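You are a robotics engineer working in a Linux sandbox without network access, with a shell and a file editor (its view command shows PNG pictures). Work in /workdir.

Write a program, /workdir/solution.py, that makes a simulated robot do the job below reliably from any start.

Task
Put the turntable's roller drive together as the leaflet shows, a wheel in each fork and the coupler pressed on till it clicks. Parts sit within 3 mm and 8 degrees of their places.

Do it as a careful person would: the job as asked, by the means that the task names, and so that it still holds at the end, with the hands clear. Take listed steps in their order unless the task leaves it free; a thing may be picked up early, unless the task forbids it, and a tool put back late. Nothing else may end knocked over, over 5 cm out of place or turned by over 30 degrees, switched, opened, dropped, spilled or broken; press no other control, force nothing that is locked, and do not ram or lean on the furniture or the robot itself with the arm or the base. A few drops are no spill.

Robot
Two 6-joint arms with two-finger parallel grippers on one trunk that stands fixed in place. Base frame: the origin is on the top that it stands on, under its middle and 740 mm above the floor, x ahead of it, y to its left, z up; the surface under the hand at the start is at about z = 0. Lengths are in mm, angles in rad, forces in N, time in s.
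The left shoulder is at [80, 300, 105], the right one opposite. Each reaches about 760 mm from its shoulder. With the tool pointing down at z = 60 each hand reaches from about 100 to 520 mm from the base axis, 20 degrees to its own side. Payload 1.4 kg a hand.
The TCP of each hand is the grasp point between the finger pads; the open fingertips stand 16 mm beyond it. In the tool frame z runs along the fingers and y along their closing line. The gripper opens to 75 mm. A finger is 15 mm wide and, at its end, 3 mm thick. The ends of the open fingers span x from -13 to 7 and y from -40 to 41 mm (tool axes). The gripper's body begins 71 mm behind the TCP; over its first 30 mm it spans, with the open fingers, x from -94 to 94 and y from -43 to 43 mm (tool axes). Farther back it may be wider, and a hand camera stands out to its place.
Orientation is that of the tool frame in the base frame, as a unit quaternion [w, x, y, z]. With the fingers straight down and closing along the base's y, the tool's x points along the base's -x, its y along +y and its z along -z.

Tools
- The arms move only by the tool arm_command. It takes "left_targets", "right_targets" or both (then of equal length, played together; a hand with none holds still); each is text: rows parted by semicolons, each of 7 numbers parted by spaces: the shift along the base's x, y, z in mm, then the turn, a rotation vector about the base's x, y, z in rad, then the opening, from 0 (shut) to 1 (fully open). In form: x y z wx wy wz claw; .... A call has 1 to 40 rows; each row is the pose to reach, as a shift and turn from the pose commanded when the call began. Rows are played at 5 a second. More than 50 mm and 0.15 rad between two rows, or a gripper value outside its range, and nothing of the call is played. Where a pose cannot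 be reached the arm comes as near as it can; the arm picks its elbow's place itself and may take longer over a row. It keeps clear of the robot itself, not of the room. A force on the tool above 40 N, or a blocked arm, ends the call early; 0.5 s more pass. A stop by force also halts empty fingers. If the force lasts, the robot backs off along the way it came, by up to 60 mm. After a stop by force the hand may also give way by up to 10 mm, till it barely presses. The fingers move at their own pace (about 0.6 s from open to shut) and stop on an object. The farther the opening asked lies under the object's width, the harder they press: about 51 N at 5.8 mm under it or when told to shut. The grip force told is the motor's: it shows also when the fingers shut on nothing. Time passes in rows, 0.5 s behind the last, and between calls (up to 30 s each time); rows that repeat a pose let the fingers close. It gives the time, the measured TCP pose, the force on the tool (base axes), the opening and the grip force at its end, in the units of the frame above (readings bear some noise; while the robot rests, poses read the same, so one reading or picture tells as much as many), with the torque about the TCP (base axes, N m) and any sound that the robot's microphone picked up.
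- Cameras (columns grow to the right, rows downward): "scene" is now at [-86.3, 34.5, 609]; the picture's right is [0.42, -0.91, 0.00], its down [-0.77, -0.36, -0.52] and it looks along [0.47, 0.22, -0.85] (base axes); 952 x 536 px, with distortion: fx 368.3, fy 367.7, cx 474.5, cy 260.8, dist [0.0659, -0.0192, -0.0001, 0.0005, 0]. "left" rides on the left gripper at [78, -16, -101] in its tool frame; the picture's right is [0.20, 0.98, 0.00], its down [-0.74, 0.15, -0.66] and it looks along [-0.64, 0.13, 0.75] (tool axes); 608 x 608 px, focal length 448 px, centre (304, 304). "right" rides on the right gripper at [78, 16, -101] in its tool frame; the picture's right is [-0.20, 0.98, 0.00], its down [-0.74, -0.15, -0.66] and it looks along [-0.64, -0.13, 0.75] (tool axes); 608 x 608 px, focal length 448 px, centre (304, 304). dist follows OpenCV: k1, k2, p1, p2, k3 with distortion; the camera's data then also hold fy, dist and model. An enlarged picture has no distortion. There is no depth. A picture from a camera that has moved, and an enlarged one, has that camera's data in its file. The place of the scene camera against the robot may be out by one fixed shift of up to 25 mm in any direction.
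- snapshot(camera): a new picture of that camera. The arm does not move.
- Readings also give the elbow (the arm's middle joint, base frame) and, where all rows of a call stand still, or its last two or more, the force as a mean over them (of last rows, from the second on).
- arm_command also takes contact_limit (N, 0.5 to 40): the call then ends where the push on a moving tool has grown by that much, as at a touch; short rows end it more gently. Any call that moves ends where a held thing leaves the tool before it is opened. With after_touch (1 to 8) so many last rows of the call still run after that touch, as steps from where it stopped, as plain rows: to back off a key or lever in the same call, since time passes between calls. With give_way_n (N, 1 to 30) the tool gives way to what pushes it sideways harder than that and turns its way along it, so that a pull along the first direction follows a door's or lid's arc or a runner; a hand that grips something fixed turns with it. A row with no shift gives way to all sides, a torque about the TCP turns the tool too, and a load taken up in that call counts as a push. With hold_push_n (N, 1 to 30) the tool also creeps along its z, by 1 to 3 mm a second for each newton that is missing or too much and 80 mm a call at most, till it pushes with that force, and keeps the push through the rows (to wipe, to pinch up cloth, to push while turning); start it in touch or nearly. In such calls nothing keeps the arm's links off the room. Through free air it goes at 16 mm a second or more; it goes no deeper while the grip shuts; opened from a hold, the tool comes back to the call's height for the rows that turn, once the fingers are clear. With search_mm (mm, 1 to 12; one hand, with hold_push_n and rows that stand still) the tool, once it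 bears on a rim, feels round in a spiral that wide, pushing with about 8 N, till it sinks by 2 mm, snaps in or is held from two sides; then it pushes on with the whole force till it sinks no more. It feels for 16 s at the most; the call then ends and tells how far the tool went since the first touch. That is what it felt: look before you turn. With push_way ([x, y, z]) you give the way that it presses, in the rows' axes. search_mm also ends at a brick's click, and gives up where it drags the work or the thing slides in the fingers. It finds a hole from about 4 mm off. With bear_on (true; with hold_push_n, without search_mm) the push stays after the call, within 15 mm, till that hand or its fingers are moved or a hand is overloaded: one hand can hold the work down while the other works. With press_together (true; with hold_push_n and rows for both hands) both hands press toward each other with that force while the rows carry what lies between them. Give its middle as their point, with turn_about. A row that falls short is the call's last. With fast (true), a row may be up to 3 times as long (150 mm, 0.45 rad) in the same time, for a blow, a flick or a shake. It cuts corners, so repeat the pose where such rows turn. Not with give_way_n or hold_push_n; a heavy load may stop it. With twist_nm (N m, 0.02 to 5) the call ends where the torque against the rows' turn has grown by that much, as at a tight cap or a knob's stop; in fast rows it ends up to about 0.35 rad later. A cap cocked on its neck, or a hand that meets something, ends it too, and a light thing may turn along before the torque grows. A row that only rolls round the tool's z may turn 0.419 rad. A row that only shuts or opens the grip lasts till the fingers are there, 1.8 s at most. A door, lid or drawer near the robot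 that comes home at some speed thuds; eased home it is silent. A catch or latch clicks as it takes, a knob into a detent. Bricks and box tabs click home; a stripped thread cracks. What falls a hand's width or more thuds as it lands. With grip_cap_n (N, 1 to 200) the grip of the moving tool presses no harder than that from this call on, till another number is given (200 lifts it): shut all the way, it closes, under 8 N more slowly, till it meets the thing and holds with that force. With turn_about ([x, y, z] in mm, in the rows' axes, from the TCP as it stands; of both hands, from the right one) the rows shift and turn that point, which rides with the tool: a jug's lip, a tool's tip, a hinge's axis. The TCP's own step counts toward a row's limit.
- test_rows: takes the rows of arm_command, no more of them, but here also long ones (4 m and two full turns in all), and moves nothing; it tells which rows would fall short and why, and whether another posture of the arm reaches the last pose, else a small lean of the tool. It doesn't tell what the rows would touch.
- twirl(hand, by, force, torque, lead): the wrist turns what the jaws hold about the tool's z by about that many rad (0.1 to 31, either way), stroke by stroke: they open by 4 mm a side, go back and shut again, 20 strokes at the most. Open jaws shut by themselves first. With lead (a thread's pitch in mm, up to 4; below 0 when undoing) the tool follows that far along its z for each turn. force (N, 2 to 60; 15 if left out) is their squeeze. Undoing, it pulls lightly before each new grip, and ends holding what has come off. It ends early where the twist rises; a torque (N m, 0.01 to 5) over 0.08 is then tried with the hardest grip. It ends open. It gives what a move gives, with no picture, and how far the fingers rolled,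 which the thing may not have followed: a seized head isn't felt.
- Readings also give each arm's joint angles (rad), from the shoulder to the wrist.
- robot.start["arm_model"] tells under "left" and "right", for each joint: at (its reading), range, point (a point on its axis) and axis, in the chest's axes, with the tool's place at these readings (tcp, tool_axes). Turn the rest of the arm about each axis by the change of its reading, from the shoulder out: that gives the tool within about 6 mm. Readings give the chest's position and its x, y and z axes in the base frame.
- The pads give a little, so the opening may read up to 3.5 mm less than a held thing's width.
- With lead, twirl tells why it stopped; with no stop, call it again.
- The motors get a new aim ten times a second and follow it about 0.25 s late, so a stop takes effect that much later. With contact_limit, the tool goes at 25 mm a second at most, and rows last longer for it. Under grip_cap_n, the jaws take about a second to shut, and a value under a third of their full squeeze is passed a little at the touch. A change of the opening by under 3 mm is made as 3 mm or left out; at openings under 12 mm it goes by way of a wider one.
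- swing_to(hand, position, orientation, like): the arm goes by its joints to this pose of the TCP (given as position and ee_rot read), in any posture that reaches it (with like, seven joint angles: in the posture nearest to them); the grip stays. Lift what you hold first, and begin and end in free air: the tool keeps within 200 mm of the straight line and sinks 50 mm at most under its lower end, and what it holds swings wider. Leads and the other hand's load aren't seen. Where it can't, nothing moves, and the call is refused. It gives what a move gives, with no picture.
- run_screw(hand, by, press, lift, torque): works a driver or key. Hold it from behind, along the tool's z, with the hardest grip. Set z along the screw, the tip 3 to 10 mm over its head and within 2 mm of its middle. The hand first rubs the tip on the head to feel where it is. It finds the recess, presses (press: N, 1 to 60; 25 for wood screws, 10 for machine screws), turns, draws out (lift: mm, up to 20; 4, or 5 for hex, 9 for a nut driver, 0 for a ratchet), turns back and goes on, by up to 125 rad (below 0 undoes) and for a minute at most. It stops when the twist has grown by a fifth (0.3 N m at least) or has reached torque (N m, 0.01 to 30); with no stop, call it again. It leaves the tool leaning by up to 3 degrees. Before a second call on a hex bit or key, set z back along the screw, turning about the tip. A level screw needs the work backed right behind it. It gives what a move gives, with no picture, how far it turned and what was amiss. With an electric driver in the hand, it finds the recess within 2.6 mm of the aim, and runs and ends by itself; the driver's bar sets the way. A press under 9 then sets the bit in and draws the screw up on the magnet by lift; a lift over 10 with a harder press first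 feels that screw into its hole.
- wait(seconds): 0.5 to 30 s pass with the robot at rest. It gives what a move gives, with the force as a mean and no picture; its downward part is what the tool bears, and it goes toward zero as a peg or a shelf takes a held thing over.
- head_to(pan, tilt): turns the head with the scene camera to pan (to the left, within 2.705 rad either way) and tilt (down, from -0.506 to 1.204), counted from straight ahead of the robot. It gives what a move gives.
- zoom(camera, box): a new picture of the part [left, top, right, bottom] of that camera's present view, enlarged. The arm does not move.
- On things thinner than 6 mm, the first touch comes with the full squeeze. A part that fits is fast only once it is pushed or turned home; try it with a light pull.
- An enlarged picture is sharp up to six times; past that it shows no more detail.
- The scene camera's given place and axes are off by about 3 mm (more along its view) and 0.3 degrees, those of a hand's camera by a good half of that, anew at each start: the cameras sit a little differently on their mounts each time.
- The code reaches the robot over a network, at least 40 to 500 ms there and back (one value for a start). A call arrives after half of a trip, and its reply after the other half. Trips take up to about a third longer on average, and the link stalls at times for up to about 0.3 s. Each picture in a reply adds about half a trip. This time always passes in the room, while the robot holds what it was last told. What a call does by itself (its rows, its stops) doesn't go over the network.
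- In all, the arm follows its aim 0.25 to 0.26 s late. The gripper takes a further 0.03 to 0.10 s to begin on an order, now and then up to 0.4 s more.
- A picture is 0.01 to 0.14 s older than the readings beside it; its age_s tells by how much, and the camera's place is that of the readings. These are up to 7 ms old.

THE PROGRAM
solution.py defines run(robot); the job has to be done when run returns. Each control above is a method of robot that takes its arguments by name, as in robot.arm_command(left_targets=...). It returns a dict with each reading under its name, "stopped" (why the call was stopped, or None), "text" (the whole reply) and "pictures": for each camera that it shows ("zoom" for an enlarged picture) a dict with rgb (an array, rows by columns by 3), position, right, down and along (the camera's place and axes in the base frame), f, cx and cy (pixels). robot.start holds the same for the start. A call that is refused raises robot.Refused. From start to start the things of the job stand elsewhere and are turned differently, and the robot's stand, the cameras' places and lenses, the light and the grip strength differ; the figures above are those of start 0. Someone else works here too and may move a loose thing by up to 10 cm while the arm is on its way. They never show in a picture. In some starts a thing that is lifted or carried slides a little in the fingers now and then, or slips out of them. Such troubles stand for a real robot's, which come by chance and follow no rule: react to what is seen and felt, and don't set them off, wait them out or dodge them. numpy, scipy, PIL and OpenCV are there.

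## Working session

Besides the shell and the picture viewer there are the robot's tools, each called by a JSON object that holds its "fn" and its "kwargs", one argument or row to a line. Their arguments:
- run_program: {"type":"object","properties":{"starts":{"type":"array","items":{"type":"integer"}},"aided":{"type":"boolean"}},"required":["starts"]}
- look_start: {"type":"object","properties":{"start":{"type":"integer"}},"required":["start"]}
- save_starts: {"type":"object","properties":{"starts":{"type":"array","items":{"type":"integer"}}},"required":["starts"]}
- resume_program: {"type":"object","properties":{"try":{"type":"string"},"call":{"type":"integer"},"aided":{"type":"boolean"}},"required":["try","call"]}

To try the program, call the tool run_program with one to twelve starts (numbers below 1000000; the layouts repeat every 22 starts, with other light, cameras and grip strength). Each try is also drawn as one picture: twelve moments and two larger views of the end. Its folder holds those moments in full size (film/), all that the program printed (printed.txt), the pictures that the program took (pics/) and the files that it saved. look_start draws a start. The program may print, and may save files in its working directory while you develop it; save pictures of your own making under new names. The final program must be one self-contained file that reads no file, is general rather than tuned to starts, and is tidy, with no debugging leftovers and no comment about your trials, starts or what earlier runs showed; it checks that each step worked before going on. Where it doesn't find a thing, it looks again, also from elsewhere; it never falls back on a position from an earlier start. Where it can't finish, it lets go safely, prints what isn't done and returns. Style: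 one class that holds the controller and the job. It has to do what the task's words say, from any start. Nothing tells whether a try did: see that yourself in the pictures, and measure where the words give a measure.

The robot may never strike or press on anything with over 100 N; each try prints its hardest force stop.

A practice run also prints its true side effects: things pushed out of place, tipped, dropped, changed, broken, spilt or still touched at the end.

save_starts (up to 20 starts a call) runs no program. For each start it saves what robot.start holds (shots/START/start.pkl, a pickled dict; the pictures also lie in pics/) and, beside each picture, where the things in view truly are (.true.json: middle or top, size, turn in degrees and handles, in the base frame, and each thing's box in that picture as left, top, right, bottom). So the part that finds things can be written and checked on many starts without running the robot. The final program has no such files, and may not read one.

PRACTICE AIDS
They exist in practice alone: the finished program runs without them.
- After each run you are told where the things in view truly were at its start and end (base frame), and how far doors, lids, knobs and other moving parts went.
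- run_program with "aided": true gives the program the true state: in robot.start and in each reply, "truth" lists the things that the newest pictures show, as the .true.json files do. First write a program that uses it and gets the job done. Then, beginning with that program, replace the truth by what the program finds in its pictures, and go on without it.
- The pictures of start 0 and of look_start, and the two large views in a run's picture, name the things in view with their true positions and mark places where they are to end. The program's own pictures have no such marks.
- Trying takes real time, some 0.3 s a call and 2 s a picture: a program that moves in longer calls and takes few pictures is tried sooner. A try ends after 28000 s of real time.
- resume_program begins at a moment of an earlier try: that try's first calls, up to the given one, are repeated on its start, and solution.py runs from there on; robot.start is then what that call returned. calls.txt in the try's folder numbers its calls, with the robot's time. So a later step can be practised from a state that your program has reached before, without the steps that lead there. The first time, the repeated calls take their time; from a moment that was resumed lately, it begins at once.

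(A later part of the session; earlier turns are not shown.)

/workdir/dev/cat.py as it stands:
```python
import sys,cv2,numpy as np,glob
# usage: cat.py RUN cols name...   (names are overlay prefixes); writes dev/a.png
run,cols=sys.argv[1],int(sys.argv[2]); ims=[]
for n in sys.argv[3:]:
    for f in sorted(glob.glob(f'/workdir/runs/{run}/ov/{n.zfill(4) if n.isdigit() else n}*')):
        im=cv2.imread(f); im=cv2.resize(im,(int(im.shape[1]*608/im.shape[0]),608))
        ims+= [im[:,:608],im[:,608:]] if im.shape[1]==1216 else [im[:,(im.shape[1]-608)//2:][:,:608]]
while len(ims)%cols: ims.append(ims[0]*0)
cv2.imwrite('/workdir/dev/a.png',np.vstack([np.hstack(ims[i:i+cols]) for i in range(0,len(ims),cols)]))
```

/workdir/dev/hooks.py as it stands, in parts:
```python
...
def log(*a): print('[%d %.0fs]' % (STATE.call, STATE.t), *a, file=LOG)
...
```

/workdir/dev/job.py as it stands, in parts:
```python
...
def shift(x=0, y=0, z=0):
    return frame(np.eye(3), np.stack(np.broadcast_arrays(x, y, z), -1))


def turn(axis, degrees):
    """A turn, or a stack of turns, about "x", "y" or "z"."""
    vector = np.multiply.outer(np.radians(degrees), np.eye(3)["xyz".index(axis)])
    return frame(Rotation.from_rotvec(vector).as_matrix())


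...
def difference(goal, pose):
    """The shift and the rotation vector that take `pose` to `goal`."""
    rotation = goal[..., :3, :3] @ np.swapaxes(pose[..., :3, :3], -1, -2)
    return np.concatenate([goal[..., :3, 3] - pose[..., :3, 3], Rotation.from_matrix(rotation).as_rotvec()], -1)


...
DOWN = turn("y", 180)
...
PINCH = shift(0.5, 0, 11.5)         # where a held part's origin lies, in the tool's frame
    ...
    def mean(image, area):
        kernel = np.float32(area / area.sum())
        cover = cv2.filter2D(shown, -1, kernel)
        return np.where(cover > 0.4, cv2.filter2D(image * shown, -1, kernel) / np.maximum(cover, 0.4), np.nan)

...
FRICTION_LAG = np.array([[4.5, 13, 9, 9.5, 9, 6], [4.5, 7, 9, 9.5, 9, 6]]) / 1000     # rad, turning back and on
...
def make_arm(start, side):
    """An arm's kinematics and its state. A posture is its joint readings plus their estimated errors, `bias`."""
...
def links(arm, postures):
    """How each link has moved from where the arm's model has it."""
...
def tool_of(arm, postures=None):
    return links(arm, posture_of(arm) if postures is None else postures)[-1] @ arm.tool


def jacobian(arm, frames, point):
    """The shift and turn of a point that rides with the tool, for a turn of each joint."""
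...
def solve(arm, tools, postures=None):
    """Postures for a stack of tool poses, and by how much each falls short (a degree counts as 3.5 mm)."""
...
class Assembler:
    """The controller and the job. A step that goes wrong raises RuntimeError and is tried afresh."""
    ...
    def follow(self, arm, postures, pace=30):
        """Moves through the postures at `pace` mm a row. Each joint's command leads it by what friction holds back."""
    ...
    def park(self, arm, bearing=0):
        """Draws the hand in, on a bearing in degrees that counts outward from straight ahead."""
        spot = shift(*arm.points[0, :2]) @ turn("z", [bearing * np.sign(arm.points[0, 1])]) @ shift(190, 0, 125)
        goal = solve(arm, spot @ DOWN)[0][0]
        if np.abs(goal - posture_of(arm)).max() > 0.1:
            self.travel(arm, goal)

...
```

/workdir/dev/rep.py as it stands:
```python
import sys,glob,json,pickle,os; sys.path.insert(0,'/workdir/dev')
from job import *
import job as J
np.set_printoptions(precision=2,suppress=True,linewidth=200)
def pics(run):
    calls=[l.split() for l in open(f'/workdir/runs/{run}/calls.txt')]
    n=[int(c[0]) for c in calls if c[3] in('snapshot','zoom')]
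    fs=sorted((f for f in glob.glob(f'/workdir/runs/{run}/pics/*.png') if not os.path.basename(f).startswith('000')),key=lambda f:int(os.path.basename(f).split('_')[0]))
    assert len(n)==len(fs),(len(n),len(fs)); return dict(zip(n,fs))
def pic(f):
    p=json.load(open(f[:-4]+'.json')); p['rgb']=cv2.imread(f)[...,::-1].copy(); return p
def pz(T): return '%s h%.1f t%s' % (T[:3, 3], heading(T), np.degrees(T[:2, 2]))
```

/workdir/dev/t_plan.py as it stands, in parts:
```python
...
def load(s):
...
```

{"fn": "run_program", "kwargs": {
  "starts": [1,3],
  "aided": true
}}

```text
start 1: the program ran to its end; ended at 301 s after 246 calls; force stops 0; side effects: tt wheel2 is still touched; picture: runs/013_start1/film.png
truly, at the start (base frame, mm): turntable plinth middle [323.0, 360.0, 30.0], turned -80.0 degrees; roller guide middle [353.0, 619.0, 8.0], turned 25.0 degrees; turntable wheel middle [308.0, 21.0, 11.0], turned 44.0 degrees; turntable wheel middle [206.0, 163.0, 11.0], turned -41.0 degrees; drive coupler middle [394.0, 78.0, 9.0], turned 179.0 degrees; wheel rest middle [232.0, 15.0, 4.0], turned -90.0 degrees
truly, at the end (base frame, mm): turntable plinth middle [323.0, 360.0, 30.0], turned -80.0 degrees; roller guide middle [314.0, 374.0, 42.0], turned 33.0 degrees; turntable wheel middle [403.0, 363.0, 45.0], turned 4.0 degrees; turntable wheel middle [403.0, 364.0, 66.0], turned 1.0 degrees; drive coupler middle [394.0, 78.0, 9.0], turned 179.0 degrees; leaflet middle [589.0, 344.0, 133.0], turned -89.0 degrees; wheel rest middle [232.0, 15.0, 4.0], turned -90.0 degrees
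roller guide 0 support 0.8257575757575758 [-0.08  0.47 -0.05 -0.19  0.15  0.03]
wheel 0 support 0.58 [ 1.58 -3.75 -0.73 15.01 -1.32 -2.02]
the left hand has no way to grasp the wheel
the hand does not come to its mark
dev stop

start 3: the program ran to its end; ended at 128 s after 132 calls; force stops 0; side effects: none; picture: runs/013_start3/film.png
truly, at the start (base frame, mm): turntable plinth middle [315.0, 259.0, 30.0], turned -98.0 degrees; roller guide middle [247.0, 548.0, 8.0], turned 101.0 degrees; turntable wheel middle [88.0, 36.0, 11.0], turned 41.0 degrees; turntable wheel middle [373.0, -129.0, 11.0], turned -4.0 degrees; turntable wheel middle [255.0, 60.0, 11.0], turned -4.0 degrees; drive coupler middle [285.0, -46.0, 9.0], turned -101.0 degrees; leaflet middle [588.0, 300.0, 133.0], turned -90.0 degrees; wheel rest middle [232.0, -85.0, 4.0], turned -90.0 degrees
truly, at the end (base frame, mm): turntable plinth middle [315.0, 259.0, 30.0], turned -98.0 degrees; roller guide middle [309.0, 274.0, 42.0], turned 25.0 degrees; turntable wheel middle [88.0, 36.0, 11.0], turned 41.0 degrees; turntable wheel middle [131.0, -45.0, 11.0], turned 59.0 degrees; turntable wheel middle [395.0, 252.0, 45.0], turned -5.0 degrees; drive coupler middle [285.0, -46.0, 9.0], turned -101.0 degrees; leaflet middle [588.0, 300.0, 133.0], turned -90.0 degrees; wheel rest middle [232.0, -85.0, 4.0], turned -90.0 degrees
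roller guide 0 support 0.8117647058823529 [ 0.13  0.12 -0.17 -0.1  -0.11 -0.02]
wheel 0 support 0.16356877323420074 [ -2.63  -2.49   9.12 -14.03 -10.96  -4.6 ]
the left hand has no way to grasp the wheel
the left hand has no way to grasp the wheel
dev stop
```

```bash
cd /workdir; cat > dev/lg.sh <<'E'
#!/bin/bash
# lg.sh RUN from to [grep -v pattern]
awk -v a=$2 -v b=$3 '{n=substr($1,2)+0; if (n>=a && n<=b) print}' /workdir/runs/$1/log.txt | grep -Ev "${4:-TRUTH}" | sed 's/  */ /g; s/\[ /[/g; s/ \]/]/g' | cut -c1-160
E
chmod +x dev/lg.sh; dev/lg.sh 013_start1 20 125 'TRUTH|fit|held'; python dev/cat.py 013_start1 3 $(grep "SEATED wheel" runs/013_start1/log.txt | head -1 | sed 's/\[//; s/ .*//') 
```

```text
[20 37s] plan left cost 3.6 lean 1 q [-0.8 0.89 0.75 1.5 1.58 -0.04]
[20 37s] descend left 
[21 37s] AIM [-0.8 -8.9 52.18] [0.19 -0.14 0.2]
[22 42s] follow l [356.19 609.6 32.34] err [-0.62 -1. -3.79] dq [0. 4. 8. -5. -1. -0.] F [-0.7, -1.1, 0.5] w 54.1
[23 42s] AIM [0.14 -1.58 16.57] [0.07 -0.04 -0.27]
[24 44s] follow l [355.73 610.36 35.5] err [-0.03 -0.16 -0.98] dq [0. 2. 1. -1. -1. -1.] F [-0.9, -1.2, -0.8] w 54.1
[25 44s] AIM [0.09 -1.06 21.56] [0.19 0.04 -0.29]
[26 46s] follow l [355.59 610.42 12.92] err [0.07 -0.89 -1.21] dq [-0. -4. 12. -9. -4. -1.] F [1.9, 0.2, 0.7] w 54.1
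[27 47s] follow l [355.26 610.12 14.28] err [-0.26 -1.19 0.15] dq [2. 0. 0. 4. 1. 0.] F [-0.3, -0.6, -1.1] w 54.1
[28 47s] AIM [0.43 -0.39 -0.28] [0.33 -0.09 -0.2]
[29 50s] grip left 0 -> 38.8 22.0
[30 51s] follow l [356.89 610.22 56.63] err [0.78 -1.01 0.13] dq [2. -8. 14. -9. -2. 1.] F [-2.5, -2.4, -0.7] w 38.8
[31 51s] insert roller guide 0
[33 61s] follow l [324.09 360.96 96.22] err [-0.15 -0.24 -1.96] dq [-1. 2. 6. -6. -3. -0.] F [0.2, 0.1, 0.5] w 38.8
[33 61s] descend left 
[34 61s] bias [-0.48 0.66 -0.89 -0.1 1.38 0.42] plinth [326.2 365.3 33.88] h8.9 t[0.04 0.1]
[35 61s] AIM [2.53 -1.02 49.61] [0.09 -0.25 -1.08]
[36 63s] follow l [326.08 365.25 79.7] err [0.12 0.27 -0.25] dq [-2. 1. -0. -1. -2. -2.] F [-1.3, -0.7, -0.6] w 38.8
[37 63s] bias [-0.53 0.71 -0.83 -0.13 1.48 0.48] plinth [325.89 367.26 34.12] h9.5 t[-0.02 0.09]
[38 63s] AIM [1.09 -0.66 31.01] [-0.06 0.13 -0.42]
[39 66s] follow l [325.27 367.92 65.84] err [-0.37 0.95 -1.31] dq [-2. -2. 7. -8. 2. -3.] F [1.3, -0.5, -0.2] w 38.8
[40 67s] follow l [325.59 366.21 66.58] err [-0.18 -0.81 -0.49] dq [2. 2. 0. 1. -1. -2.] F [0.2, -0.2, -1.6] w 38.8
[41 67s] bias [-0.53 0.69 -0.85 -0.12 1.5 0.48] plinth [325.53 366.92 33.96] h9.2 t[-0.01 0.02]
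[42 67s] AIM [0.08 -0.41 18.76] [-0.26 -0.29 0.07]
[43 70s] follow l [324.73 366.38 61.82] err [-0.39 -0.18 0.74] dq [1. -3. 0. 2. 1. -1.] F [-2.4, -0.2, -1.7] w 38.8
[44 71s] follow l [325.51 366.4 47.99] err [0.22 -0.21 0.01] dq [1. -0. 0. -1. -1. -3.] F [1.8, 1.5, 1.6] w 38.8
[45 71s] bias [-0.54 0.7 -0.83 -0.11 1.5 0.48] plinth [325.66 366.12 34.01] h9.0 t[-0.01 -0.01]
[46 71s] release left
[47 74s] grip left 49.9 -> 49.8 0.2
[48 76s] follow l [324.14 366.67 95.19] err [-1. -0.11 -0.46] dq [-1. 5. -2. 7. 0. 1.] F [-0.7, 0.0, -1.2] w 49.8
[49 76s] bias [-0.53 0.67 -0.87 -0.18 1.48 0.46] plinth [325.22 366.82 34.01] h9.1 t[0.09 0.01]
[50 76s] SEATED roller guide 0 True
[50 76s] let_go
[50 76s] fetch wheel 
[50 76s] find wheel
[52 76s] plan left cost 3.7 lean 0 q [0.71 0.42 1.55 1.18 1.56 1.46]
[52 76s] plan right cost 0.3 lean 0 q [0.89 0.78 0.97 1.4 1.57 0.14]
[52 76s] pick left wheel 
[53 81s] grip left 36 -> 35.0 0.0
[53 81s] plan left cost 3.7 lean 0 q [0.71 0.42 1.55 1.18 1.56 1.46]
[54 87s] follow l [311.56 22.3 58.24] err [-1.01 -1.8 1.7] dq [-0. -5. 2. -4. -12. -3.] F [-2.2, 2.5, -0.5] w 35.0
[56 87s] plan left cost 2.2 lean 1 q [0.7 0.43 1.52 1.2 1.55 1.44]
[56 87s] descend left 
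[57 87s] AIM [3.06 1.05 47.54] [-0.36 -0.31 0.96]
[58 91s] follow l [313.7 24.07 34.71] err [-0.2 1.11 1.77] dq [-3. -7. 4. 1. -1. -3.] F [0.7, -0.5, 0.2] w 35.0
[59 91s] AIM [1.86 0.46 23.95] [-0.14 -0.11 -0.28]
[60 93s] follow l [313.54 24.23 12.66] err [-1.58 -0.4 1.78] dq [3. -9. 7. -2. -1. -1.] F [-1.2, 0.4, 0.6] w 35.0
[61 94s] follow l [313.34 24.83 10.41] err [-1.72 0.18 -0.49] dq [0. 0. 3. 1. -6. -1.] F [-0.8, 0.8, 0.6] w 35.0
[62 94s] AIM [0.99 1.66 -0.24] [-0.16 -0.27 0.05]
[63 97s] grip left 0 -> 21.1 21.5
[64 99s] follow l [312.51 25.54 50.16] err [-1.34 0.68 -2.96] dq [0. 6. 3. 0. -2. -1.] F [0.2, 0.8, -0.8] w 21.1
[65 99s] insert wheel 0
[67 111s] follow l [403.34 378.37 93.98] err [0.23 -1.02 0.23] dq [4. 1. -2. 2. 2. 1.] F [-2.3, -1.1, -0.5] w 21.1
[67 111s] descend left 
[68 111s] bias [-0.52 0.38 -0.88 -0.03 1.6 0.35] plinth [326.8 370.11 33.88] h9.0 t[-0.01 0.01]
[69 111s] AIM [0.77 -4.12 51.42] [0.21 0.12 -0.11]
[70 114s] follow l [405.86 382.64 70.01] err [1.41 -0.31 0.24] dq [0. -1. -1. -4. -3. 3.] F [0.7, 0.1, 1.3] w 21.1
[71 114s] bias [-0.52 0.33 -0.89 0.01 1.64 0.32] plinth [326.23 371.3 33.91] h9.2 t[-0.03 0.04]
[72 114s] AIM [-2.52 -1.73 26.33] [-0.01 -0.32 0.01]
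[73 117s] follow l [402.82 385.27 59.76] err [-0.97 0.97 -0.71] dq [-2. -3. 7. -5. 2. -5.] F [-3.3, -0.9, 0.0] w 21.1
[74 118s] follow l [403.93 383.79 60.29] err [0.47 -0.22 -0.91] dq [0. 3. 0. -2. -2. -1.] F [1.0, 0.1, -0.3] w 21.1
[75 118s] bias [-0.55 0.46 -0.81 -0.01 1.69 0.25] plinth [326.01 371.71 34.18] h9.1 t[-0.06 0.04]
[76 118s] AIM [-0.31 -0.53 15.1] [-0.69 0.03 -1.89]
[77 121s] follow l [403.25 384.49 59.24] err [-0.24 0.05 -1.68] dq [0. 5. 0. 0. 0. -1.] F [0.5, -0.2, -0.5] w 21.1
[78 121s] bias [-0.56 0.48 -0.8 -0.02 1.61 0.27] plinth [325.85 371.84 34.03] h9.2 t[0.02 -0.09]
[79 121s] AIM [-0.33 -0.58 15.16] [-0.56 0.05 -0.99]
[80 123s] follow l [405.39 383.61 55.73] err [2. -1.21 1.32] dq [4. -5. 0. -6. -1. 1.] F [-2.5, 0.3, -0.8] w 21.1
[81 125s] follow l [405.46 385.78 54.19] err [2.08 0.84 10.29] dq [-2. -16. -20. 18. -4. -7.] F [3.7, -0.2, 6.3] w 21.1
[82 126s] follow l [405.76 383.93 53.46] err [2.38 -1. 9.56] dq [3. -19. -13. 11. -1. 7.] F [2.1, 0.6, 10.8] w 21.1
[83 127s] follow l [405.4 385.49 53.46] err [2.02 0.56 9.56] dq [-1. -19. -13. 11. -1. 3.] F [1.7, 0.0, 12.1] w 21.1
[84 127s] bias [-0.61 0.33 -0.9 0.06 1.52 0.43] plinth [325.84 371.79 33.74] h9.3 t[0.03 -0.09]
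[86 130s] follow l [404.53 382.56 56.67] err [-1.16 -2.92 -2.1] dq [6. 0. 9. -3. -2. 2.] F [-2.3, -1.2, -1.2] w 21.1
[86 130s] descend left 
[87 130s] bias [-0.62 0.43 -0.84 -0.03 1.54 0.41] plinth [326.45 369.65 34.21] h9.0 t[0.03 0.03]
[88 130s] AIM [-1.07 0.01 11.75] [0.12 -1.2 0.3]
[89 132s] follow l [404.52 382.65 70.85] err [0.63 0.04 0.79] dq [1. -4. 2. -4. 1. -3.] F [-0.1, 0.6, 0.2] w 21.1
[90 132s] bias [-0.62 0.46 -0.84 -0.08 1.55 0.45] plinth [326.39 370.16 34.07] h9.0 t[0.03 0.02]
[91 132s] AIM [-1.58 -0.45 26.54] [0.19 -0.41 -0.31]
[92 135s] follow l [403.87 383.52 61.38] err [0.01 0.45 0.82] dq [-2. -4. 2. -2. -2. -1.] F [0.5, 0.6, 0.7] w 21.1
[93 135s] bias [-0.61 0.37 -0.87 -0.01 1.62 0.53] plinth [326.13 370.97 33.83] h9.4 t[-0.04 0.06]
[94 135s] AIM [-0.69 -0.95 18.16] [0.01 -0.11 -0.27]
[95 138s] follow l [402.78 384.09 59.17] err [-0.69 -0.22 -1.44] dq [0. 5. 0. 2. 0. 1.] F [-0.4, -0.5, 0.4] w 21.1
[96 138s] bias [-0.61 0.38 -0.88 -0.05 1.65 0.57] plinth [325.88 371.12 34.04] h9.4 t[0.02 0.03]
[97 138s] AIM [-0.05 -0.36 15.24] [-0.12 0.48 -1.06]
[98 140s] follow l [403.26 384.36 59.57] err [0.1 -0. -1.23] dq [0. 5. -2. 1. -1. -3.] F [1.2, 1.1, -0.5] w 21.1
[99 140s] bias [-0.62 0.43 -0.86 -0.09 1.69 0.6] plinth [326.17 371.04 34.09] h9.4 t[-0. 0.05]
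[100 140s] AIM [-0.14 0.04 15.2] [-0.08 0.42 -1.56]
[101 143s] follow l [403.01 384.43 59.37] err [-0.46 0.1 -1.38] dq [0. 3. 2. -1. 1. -1.] F [1.6, 0.8, -0.7] w 21.1
[102 143s] bias [-0.62 0.41 -0.87 -0.09 1.68 0.59] plinth [325.92 371.02 33.98] h9.5 t[0.01 -0.01]
[103 143s] AIM [-0.23 -0.13 15.69] [-0.09 0.4 -1.5]
[104 145s] follow l [405.23 383.81 56.84] err [1.88 -0.66 2.49] dq [3. -8. 0. -5. 0. 0.] F [-3.5, -0.7, 0.1] w 21.1
[105 147s] follow l [403.24 384.62 49.4] err [-0.12 0.03 5.57] dq [1. -19. 4. 0. 1. -3.] F [0.7, -0.1, 1.2] w 21.1
[106 148s] follow l [404.23 383.77 46.1] err [1.06 -0.84 2.26] dq [4. -1. -8. 6. 2. 0.] F [2.8, 0.4, 3.4] w 21.1
[107 149s] follow l [403.63 383.77 45.83] err [0.04 -0.79 2.04] dq [0. -6. 0. 2. -5. -1.] F [-0.1, 0.0, 1.9] w 21.1
[108 149s] bias [-0.61 0.4 -0.88 -0.07 1.59 0.82] plinth [326.33 369.98 33.97] h9.6 t[0.02 -0.1]
[109 149s] release left
[110 152s] grip left 32 -> 32.0 0.0
[111 154s] follow l [401.47 382.72 90.65] err [-2.06 -0.66 -2.46] dq [-0. -1. 12. -3. -1. 0.] F [-1.7, -0.2, -1.9] w 32.0
[112 154s] bias [-0.62 0.39 -0.9 -0.11 1.6 0.83] plinth [325.89 369.49 34.02] h9.6 t[0.04 0.02]
[113 154s] SEATED wheel 0 False
[113 154s] let_go
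[113 154s] fetch wheel 
[113 154s] find wheel
[115 154s] plan left cost inf lean 46 q [0.68 0.36 1.79 1.5 1.41 -2.01]
[115 154s] plan right cost inf lean 46 q [1.06 0.73 1.16 1.05 0.8 -1.28]
[115 154s] pick left wheel 
[116 158s] grip left 36 -> 36.0 0.0
[116 158s] plan left cost inf lean 46 q [0.68 0.36 1.79 1.5 1.41 -2.01]
[116 158s] !! TROUBLE in pick the left hand has no way to grasp the wheel
[116 158s] let_go
[116 158s] fetch wheel 
[116 158s] find wheel
[118 158s] plan left cost 11.0 lean 0 q [0.72 -0.06 2.12 1.09 1.57 0.01]
[118 158s] plan right cost 22.6 lean 0 q [1.17 0.88 0.79 1.47 1.56 1.88]
[118 158s] pick left wheel 
[119 161s] grip left 36 -> 36.0 0.1
[119 161s] plan left cost 11.0 lean 0 q [0.72 -0.06 2.12 1.09 1.57 0.01]
[120 165s] follow l [209.65 165.79 55.65] err [-0.98 -0.43 -0.04] dq [-4. -8. 6. -5. -12. -7.] F [1.8, -0.4, 0.5] w 36.0
[122 165s] plan left cost 0.0 lean 0 q [0.73 -0.07 2.1 1.11 1.57 0.]
[122 165s] descend left 
[123 165s] AIM [4.76 0.64 43.23] [-0.32 0.66 1.03]
[124 169s] follow l [212.43 163.11 33.69] err [0.56 0.3 0.03] dq [-1. -4. 3. -4. 2. -3.] F [-0.8, 1.0, 1.2] w 36.0
[125 169s] AIM [-0.42 0.02 22.47] [-0.19 -0.39 0.04]
```

```bash
cd /workdir; cat > dev/j.py <<'E'
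import pickle,numpy as np,sys
np.set_printoptions(precision=1,suppress=True,linewidth=220,formatter={'float':lambda x:'%5.1f'%x})
_,M=pickle.load(open(f'/workdir/runs/{sys.argv[1]}/moves.pkl','rb'))
print('call | lag asked (cmd-read0) | moved | lag after')
for side,r0,c0,cs,r1,call,F,T in M:
    if c0 is not None and int(sys.argv[2])<=call<=int(sys.argv[3]):
        print(call,len(cs),(cs[-1]-r0)*1e3,(r1-r0)*1e3,(cs[-1]-r1)*1e3)
E
python dev/j.py 013_start1 73 107; dev/lg.sh 013_start1 113 115 xxx; dev/lg.sh 013_start3 60 132 'TRUTH|held|bias|fit (plinth|roller)' | tail -62;  python dev/cat.py 013_start1 3 113 115 108_ 0103_wh
```

```text
call | lag asked (cmd-read0) | moved | lag after
73 1 [ -8.7  10.8  45.4 -40.0   7.5 -13.5] [ -6.0   0.0  43.0 -38.0   3.0  -9.0] [ -2.7  10.8   2.4  -2.0   4.5  -4.5]
74 1 [  0.0 -13.6   0.0   0.0 -20.2 -29.2] [  0.0  -2.0   0.0  -2.0 -16.0 -26.0] [  0.0 -11.6   0.0   2.0  -4.2  -3.2]
77 1 [  0.0 -16.6   0.0   0.0  13.1  22.4] [  0.0   0.0   0.0   0.0   7.0  17.0] [  0.0 -16.6   0.0   0.0   6.1   5.4]
80 1 [  0.0  18.5   0.0 -10.0   0.0 -15.1] [  4.0   9.0   0.0  -9.0  -1.0 -10.0] [ -4.0   9.5   0.0  -1.0   1.0  -5.1]
81 2 [ -7.5 -15.2  59.5 -60.9  19.9  34.0] [ -5.0 -18.0  30.0 -33.0   7.0  21.0] [ -2.5   2.8  29.5 -27.9  12.9  13.0]
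82 1 [  5.2  20.7  43.0 -42.1  16.8  20.0] [  5.0  -3.0   7.0  -7.0   3.0  14.0] [  0.2  23.7  36.0 -35.1  13.8   6.0]
83 1 [ -6.1  36.3  36.0 -35.1  13.1 -11.2] [ -4.0   0.0   0.0   0.0   0.0  -4.0] [ -2.1  36.3  36.0 -35.1  13.1  -7.2]
86 1 [  0.0 -11.1 -19.3  21.7   0.0  -0.0] [  6.0  -2.0  -4.0  12.0  -2.0   2.0] [ -6.0  -9.1 -15.3   9.7   2.0  -2.0]
89 2 [  5.0  20.0 -81.8  90.3  11.5  -9.8] [  3.0   9.0 -71.0  77.0   4.0  -7.0] [  2.0  11.0 -10.8  13.3   7.5  -2.8]
92 1 [ -5.8  19.7  34.6 -36.0  -7.8   7.0] [ -5.0   5.0  30.0 -31.0  -4.0   2.0] [ -0.8  14.7   4.6  -5.0  -3.8   5.0]
95 1 [  0.0  19.1   0.0   0.0   0.0 -21.5] [  0.0   9.0   0.0   2.0   0.0 -16.0] [  0.0  10.1   0.0  -2.0   0.0  -5.5]
98 1 [  0.0 -14.2   0.0   0.0   0.0  -9.0] [  0.0   0.0  -2.0   1.0  -1.0  -7.0] [  0.0 -14.2   2.0  -1.0   1.0  -2.0]
101 1 [  0.0 -18.9   0.0   0.0   0.0   9.8] [  0.0  -2.0   2.0  -1.0   1.0   5.0] [  0.0 -16.9  -2.0   1.0  -1.0   4.8]
104 1 [  0.0  19.9   0.0 -10.6   0.0   0.0] [  3.0   7.0   0.0  -9.0   0.0   0.0] [ -3.0  12.9   0.0  -1.6   0.0   0.0]
105 2 [-10.4 -16.8  66.1 -67.9   3.4  29.2] [ -5.0 -23.0  61.0 -58.0   2.0  20.0] [ -5.4   6.2   5.1  -9.9   1.4   9.2]
106 1 [  0.0   0.0  28.2 -35.1   0.0   0.0] [  4.0  -1.0  14.0 -19.0   2.0   0.0] [ -4.0   1.0  14.2 -16.1  -2.0   0.0]
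107 1 [  0.0  11.9   0.0   0.0  13.0  10.4] [  0.0   1.0   0.0   2.0   2.0   5.0] [  0.0  10.9   0.0  -2.0  11.0   5.4]
[113 154s] fit wheel 0.58 [405.34 379.14 44.23] h7.3 t[0.93 -14.93] moved [2.17 -3.44 -0.73] [15.1 1.17 -2.04]
[113 154s] SEATED wheel 0 False
[113 154s] let_go
[113 154s] fetch wheel 
[113 154s] find wheel
[114 154s] TRUTH pli[323, 360, 30]-80/0 gui[313, 373, 42]38/0 whe[402, 371, 45]7/0 whe[206, 163, 11]-41/0 cou[394, 78, 9]179/0
[115 154s] fit wheel 0.97 [211.1 166.43 4.72] h139.3 t[0.7 -0.06] moved [3.1 0.93 -6.28] [0.05 0.7 -0.72]
[115 154s] plan left cost inf lean 46 q [0.68 0.36 1.79 1.5 1.41 -2.01]
[115 154s] plan right cost inf lean 46 q [1.06 0.73 1.16 1.05 0.8 -1.28]
[115 154s] pick left wheel 
[95 107s] AIM [1.74 3.34 53.03] [0.44 -0.2 0.3]
[96 109s] follow l [397.37 258.59 72.2] err [0.14 -0.38 1.9] dq [2. -7. 1. -1. 1. -0.] F [0.1, 0.6, 0.7] w 21.0
[98 109s] fit wheel 0.98 [396.58 258.74 72.99] h-4.7 t[-0.33 -2.44] moved [-0.01 0. 0.01] [2.39 -0.05 0.02]
[98 109s] AIM [0.23 1.76 28.02] [0.08 -0.06 0.25]
[99 110s] follow l [396.2 257.21 60.41] err [-0.54 0.46 -0.54] dq [-0. -2. 5. -3. 2. 0.] F [-0.1, -0.1, 0.9] w 21.0
[100 111s] follow l [395.68 258.18 61.43] err [-0.66 1.33 -0.24] dq [-2. 2. -1. 4. 2. -5.] F [-0.5, -0.4, -1.0] w 21.0
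[101 112s] follow l [397.25 257.19 60.49] err [0.5 0.43 -0.74] dq [0. 2. 0. -2. 2. -2.] F [-1.9, 0.7, -0.8] w 21.0
[103 112s] fit wheel 0.89 [396.92 257.44 61.02] h-4.6 t[-0.47 -2.74] moved [-0.17 -0.01 0.28] [2.85 -0.24 0.15]
[103 112s] AIM [-0.52 -0.02 15.95] [-0.1 -0.22 0.31]
[104 113s] follow l [397.16 257.63 60.21] err [0.04 0.34 -0.] dq [0. 0. 0. 0. 2. 0.] F [-0.8, 0.1, 0.5] w 21.0
[106 113s] fit wheel 0.91 [396.9 257.69 60.96] h-4.8 t[-0.41 -2.95] moved [-0.01 -0.02 -0.] [3. -0.17 -0.11]
[106 113s] AIM [-0.53 0.02 15.94] [-0.1 -0.15 0.14]
[107 114s] follow l [397.29 258.3 60.8] err [0.19 0.78 0.64] dq [-2. -2. 0. 0. 1. 1.] F [-0.3, 0.7, 0.2] w 21.0
[109 114s] fit wheel 0.91 [396.93 258.36 61.] h-4.6 t[-0.5 -3.02] moved [0.01 0. -0.] [3.04 -0.31 0.02]
[109 114s] AIM [-0.57 0.02 15.86] [-0.07 -0.23 0.13]
[110 116s] follow l [396.76 258.04 59.61] err [-0.36 -0.15 -0.59] dq [0. 2. 0. 1. -1. 0.] F [-1.8, 0.3, -0.6] w 21.0
[112 116s] fit wheel 0.92 [396.82 258.21 60.77] h-4.6 t[-0.34 -2.41] moved [0. 0. -0.01] [2.48 -0.18 0.02]
[112 116s] AIM [-0.62 0.02 15.87] [-0.08 -0.18 0.14]
[113 117s] follow l [397.04 258.49 60.] err [0.08 0.63 0.] dq [-2. 0. 0. 0. -0. 1.] F [-1.9, 0.8, -0.7] w 21.0
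[115 117s] fit wheel 0.94 [396.8 258.85 61.] h-5.6 t[-0.37 -2.07] moved [-0.01 -0.01 0.02] [2.42 -0.25 -0.05]
[115 117s] AIM [-0.33 0.22 16.04] [-0.27 -0.14 -0.88]
[116 118s] follow l [396.72 257.64 57.27] err [0.53 -0.81 2.37] dq [4. -8. 0. -1. 4. 2.] F [-0.1, 0.3, 1.2] w 21.0
[117 119s] follow l [397.21 257.82 45.44] err [0.55 -0.63 1.29] dq [1. 1. -6. 5. -0. 3.] F [2.7, 0.3, 4.0] w 21.0
[119 119s] fit wheel 0.76 [396.74 257.8 46.18] h-5.9 t[-4.27 -1.36] moved [0.32 -0.12 -0.] [1.56 -4.35 -1.22]
[119 119s] release left
[120 121s] grip left 32 -> 31.9 0.0
[121 122s] follow l [395.91 256.34 90.11] err [-0.31 -0.65 -3.04] dq [2. 6. 4. -3. 0. -0.] F [0.6, -0.1, -0.5] w 31.9
[123 122s] SEATED wheel 0 False
[123 122s] let_go
[123 122s] fetch wheel 
[123 122s] find wheel
[125 122s] fit wheel 0.96 [88.26 42.73 5.19] h41.2 t[0.8 0.67] moved [1.76 0.23 -5.81] [-0.66 0.81 1.2]
[125 122s] fit wheel 0.99 [89.1 42.79 2.46] h41.1 t[3.55 -1.94] moved [5.6 1.79 -7.54] [34.58 -42.43 8.35]
[125 122s] plan left cost inf lean 44 q [1.69 0.39 1.73 1.52 2.08 2.04]
[125 122s] plan right cost inf lean 44 q [-2.55 -0.89 2.81 1.5 1.51 -2.03]
[125 122s] pick left wheel 
[126 124s] grip left 36 -> 35.9 0.0
[126 124s] plan left cost inf lean 44 q [1.69 0.39 1.73 1.52 2.08 2.04]
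[126 124s] !! TROUBLE in pick the left hand has no way to grasp the wheel
[126 124s] let_go
[126 124s] fetch wheel 
[126 124s] find wheel
[128 124s] fit wheel 0.97 [88.38 42.78 5.08] h41.2 t[0.78 0.51] moved [1.88 0.28 -5.92] [-0.5 0.79 1.18]
[128 124s] fit wheel 0.99 [88.89 42.8 3.45] h41.1 t[4.15 -2.9] moved [5.39 1.8 -6.55] [35.49 -41.97 7.76]
[128 124s] plan left cost inf lean 44 q [1.7 0.39 1.72 1.52 2.08 2.04]
[128 124s] plan right cost inf lean 44 q [-2.55 -0.89 2.81 1.5 1.52 -2.03]
[128 124s] pick left wheel 
[129 126s] grip left 36 -> 35.9 0.2
[129 126s] plan left cost inf lean 44 q [1.7 0.39 1.72 1.52 2.08 2.04]
[129 126s] !! TROUBLE in pick the left hand has no way to grasp the wheel
[129 126s] let_go
[129 126s] fetch wheel 
[129 126s] find wheel
[131 126s] fit wheel 0.96 [88.52 42.76 4.37] h41.2 t[1.16 0.26] moved [2.02 0.26 -6.63] [-0.25 1.16 1.19]
[131 126s] fit wheel 0.97 [89.16 42.8 2.28] h41.1 t[4.48 -3.08] moved [5.66 1.8 -7.72] [35.71 -41.65 7.65]
[131 126s] plan left cost inf lean 44 q [1.69 0.39 1.73 1.52 2.08 2.04]
[131 126s] plan right cost inf lean 44 q [-2.55 -0.89 2.81 1.5 1.52 -2.03]
[131 126s] pick left wheel 
[132 128s] grip left 36 -> 35.9 0.0
[132 128s] plan left cost inf lean 44 q [1.69 0.39 1.73 1.52 2.08 2.04]
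[132 128s] !! TROUBLE in pick the left hand has no way to grasp the wheel
[132 128s] END real 137 s, cpu 16
```

View /workdir/dev/a.png

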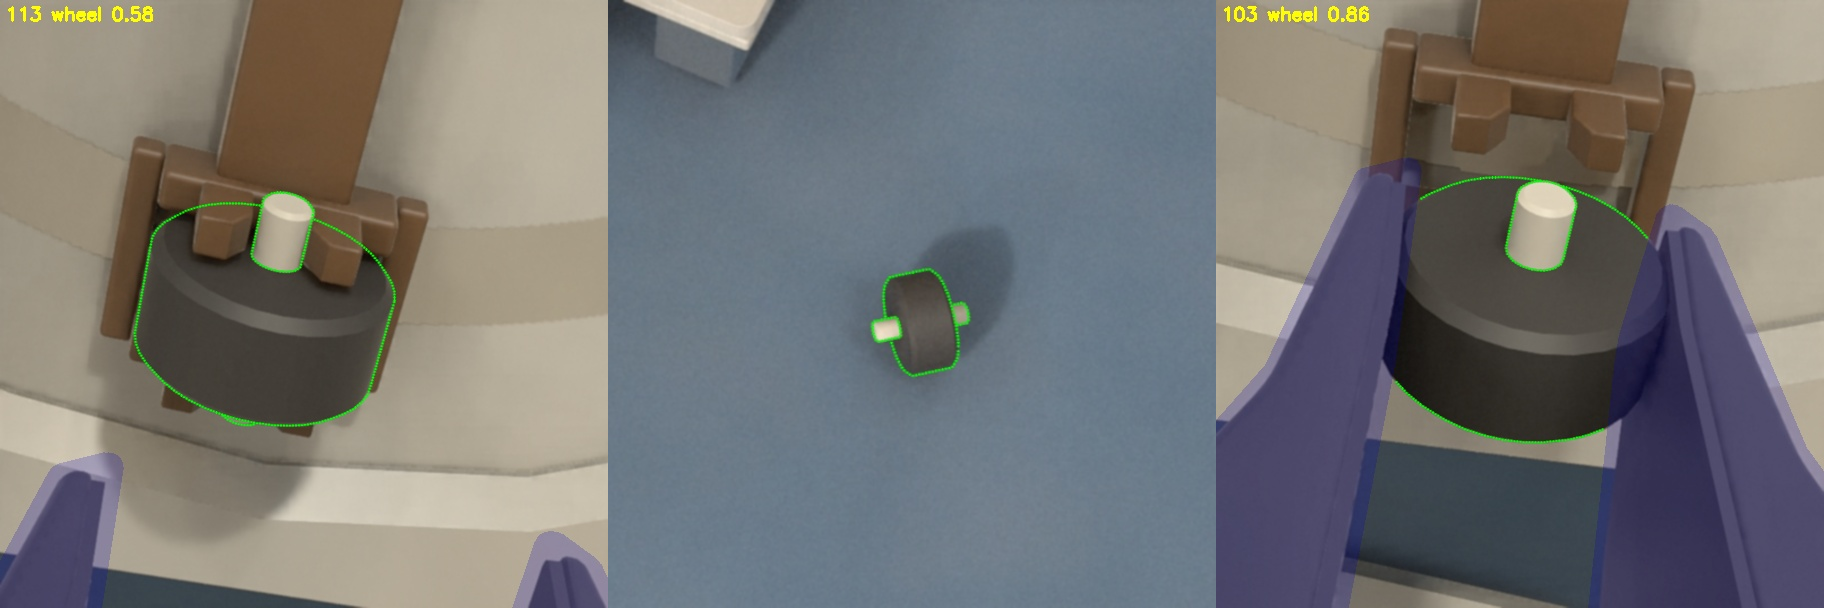

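```bash
cd /workdir; cat > dev/tau.py <<'E'
from rep import *
np.set_printoptions(precision=1,suppress=True,linewidth=220,formatter={'float':lambda x:'%5.1f'%x})
for run,s in (('012_start1',1),('013_start1',1),('013_start3',3)):
    d=pickle.load(open(f'shots/{s}/start.pkl','rb')); arm=make_arm(d,'left')
    _,M=pickle.load(open(f'runs/{run}/moves.pkl','rb')); L=[];Tq=[];C=[]
    for side,r0,c0,cs,r1,call,F,T in M:
        if side=='left':
            Jm=jacobian(arm,links(arm,r1),tool_of(arm,r1)[:3,3]); Tq.append(-(Jm[:3].T@np.array(F)/1000+Jm[3:].T@np.array(T))); L.append((cs[-1]-r1)*1e3); C.append(call)
    L=np.array(L);Tq=np.array(Tq)
    for j in range(6):
        A=np.c_[L[:,j],np.ones(len(L))]; k=np.linalg.lstsq(A,Tq[:,j],rcond=None)[0]; r=(Tq[:,j]-A@k)/k[0]
        print(run,j,'kp %.1f offset %.1f mrad resid sd %.1f  lag sd %.1f'%(k[0]*1e3,k[1]/k[0],r.std(),L[:,j].std()))
E
python dev/tau.py
```

```text
012_start1 0 kp 19.1 offset 1.3 mrad resid sd 9.9  lag sd 3.5
012_start1 1 kp 56.2 offset 4.8 mrad resid sd 16.5  lag sd 16.4
012_start1 2 kp 61.4 offset 2.8 mrad resid sd 8.4  lag sd 15.8
012_start1 3 kp -0.6 offset 187.7 mrad resid sd 672.4  lag sd 19.2
012_start1 4 kp 3.6 offset -2.3 mrad resid sd 27.0  lag sd 8.9
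012_start1 5 kp 2.9 offset 0.6 mrad resid sd 15.0  lag sd 4.4
013_start1 0 kp 19.6 offset -0.3 mrad resid sd 8.0  lag sd 3.0
013_start1 1 kp 39.3 offset 2.7 mrad resid sd 16.8  lag sd 15.1
013_start1 2 kp 44.2 offset 3.7 mrad resid sd 13.3  lag sd 10.3
013_start1 3 kp 1.4 offset -116.4 mrad resid sd 252.8  lag sd 10.1
013_start1 4 kp 1.3 offset 5.6 mrad resid sd 65.8  lag sd 7.0
013_start1 5 kp 4.1 offset -1.6 mrad resid sd 9.4  lag sd 5.3
013_start3 0 kp 1.0 offset 14.2 mrad resid sd 151.5  lag sd 3.7
013_start3 1 kp 8.3 offset 7.1 mrad resid sd 48.3  lag sd 12.3
013_start3 2 kp 36.4 offset 1.0 mrad resid sd 13.1  lag sd 9.0
013_start3 3 kp -1.7 offset 6.7 mrad resid sd 186.5  lag sd 8.7
013_start3 4 kp -0.9 offset 18.4 mrad resid sd 92.0  lag sd 6.1
013_start3 5 kp 1.7 offset 2.9 mrad resid sd 20.5  lag sd 4.5
```

```bash
cd /workdir; cat > /tmp/exp.py <<'E'

def run(robot):
    np.set_printoptions(precision=1,suppress=True,linewidth=220,formatter={'float':lambda x:'%5.1f'%x})
    f=open('exp.txt','w',buffering=1); P=lambda *a:print(*a,file=f)
    job=Assembler(robot); arm=job.arms[0]; rng=np.random.default_rng(0)
    job.park(arm,-45)
    base=solve(arm,(shift(60,300)@turn('z',[-45])@shift(290,0,75)@DOWN))[0][0]
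    E=np.eye(6); mid=np.array([0,-3,0,0,0,0])*1e-3; lag=FRICTION_LAG.mean(0)
    def go(): job.follow(arm,[base+rng.normal(0,.02,6)+[0,-.03,0,0,0,0],base+rng.normal(0,.003,6)])
    def play(tag,cs):
        r0=arm.reading.copy(); job.play(arm,np.array(cs)); P(tag,'asked',(cs[-1]-r0)*1e3,'moved',(arm.reading-r0)*1e3)
    for rows,centre in ((1,1),(1,0),(6,1),(6,0)):
        for k in range(4):
            go()
            if centre: play('  centre',[arm.reading+mid]*2)
            c0=arm.command.copy(); c1=c0.copy(); c1[1]=arm.reading[1]+.026
            play('j2 rows%d centre%d'%(rows,centre),list(np.linspace(c0,c1,rows+1)[1:]))
    for j in (3,4,0):
        for amp in (1,1.3,1.7):
            go(); play('  centre',[arm.reading+mid]*2)
            for sg in (1,1,-1,-1):
                c=arm.reading+mid; play('pulse j%d %.1f'%(j,sg*amp*lag[j]*1e3),[c+sg*amp*lag[j]*E[j],c,c])
    for hold,amps in ((1,np.linspace(3,.3,14)),(2,np.linspace(2,.5,10)),(2,np.linspace(1.5,.6,16))):
        for k in range(6):
            go(); tgt=arm.reading+rng.normal(0,.004,6)
            cs=[tgt+mid+a*(-1)**i*lag*[1,1,-1,1,1,1] for i,a in enumerate(amps) for _ in range(hold)]+[tgt+mid]
            job.play(arm,np.array(cs)); P('degauss',hold,len(amps),(arm.reading-tgt)*1e3)
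    for pace in (12,3,1):
        for k in range(6):
            go(); T=shift(z=[-16])@tool_of(arm); q=solve(arm,T,arm.reading[None])[0]; job.follow(arm,q,pace)
            P('line pace',pace,(arm.reading-q[0])*1e3,difference(tool_of(arm)@PINCH,T[0]@PINCH)[:3]@turn('z',-45)[:3,:3])
E
cat dev/job.py /tmp/exp.py > solution.py
```

```text
(no output)
```

{"fn": "run_program", "kwargs": {
  "starts": [1]
}}

```text
start 1: the program ran to its end; ended at 345 s after 168 calls; force stops 0; side effects: none; picture: runs/014_start1/film.png
truly, at the start (base frame, mm): turntable plinth middle [323.0, 360.0, 30.0], turned -80.0 degrees; roller guide middle [353.0, 619.0, 8.0], turned 25.0 degrees; turntable wheel middle [308.0, 21.0, 11.0], turned 44.0 degrees; turntable wheel middle [206.0, 163.0, 11.0], turned -41.0 degrees; drive coupler middle [394.0, 78.0, 9.0], turned 179.0 degrees; wheel rest middle [232.0, 15.0, 4.0], turned -90.0 degrees
truly, at the end (base frame, mm): turntable plinth middle [323.0, 360.0, 30.0], turned -80.0 degrees; roller guide middle [353.0, 619.0, 8.0], turned 25.0 degrees; turntable wheel middle [308.0, 21.0, 11.0], turned 44.0 degrees; turntable wheel middle [123.0, 394.0, 11.0], turned -124.0 degrees; turntable wheel middle [206.0, 163.0, 11.0], turned -41.0 degrees; wheel rest middle [232.0, 15.0, 4.0], turned -90.0 degrees; leaflet middle [589.0, 344.0, 133.0], turned -89.0 degrees
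```

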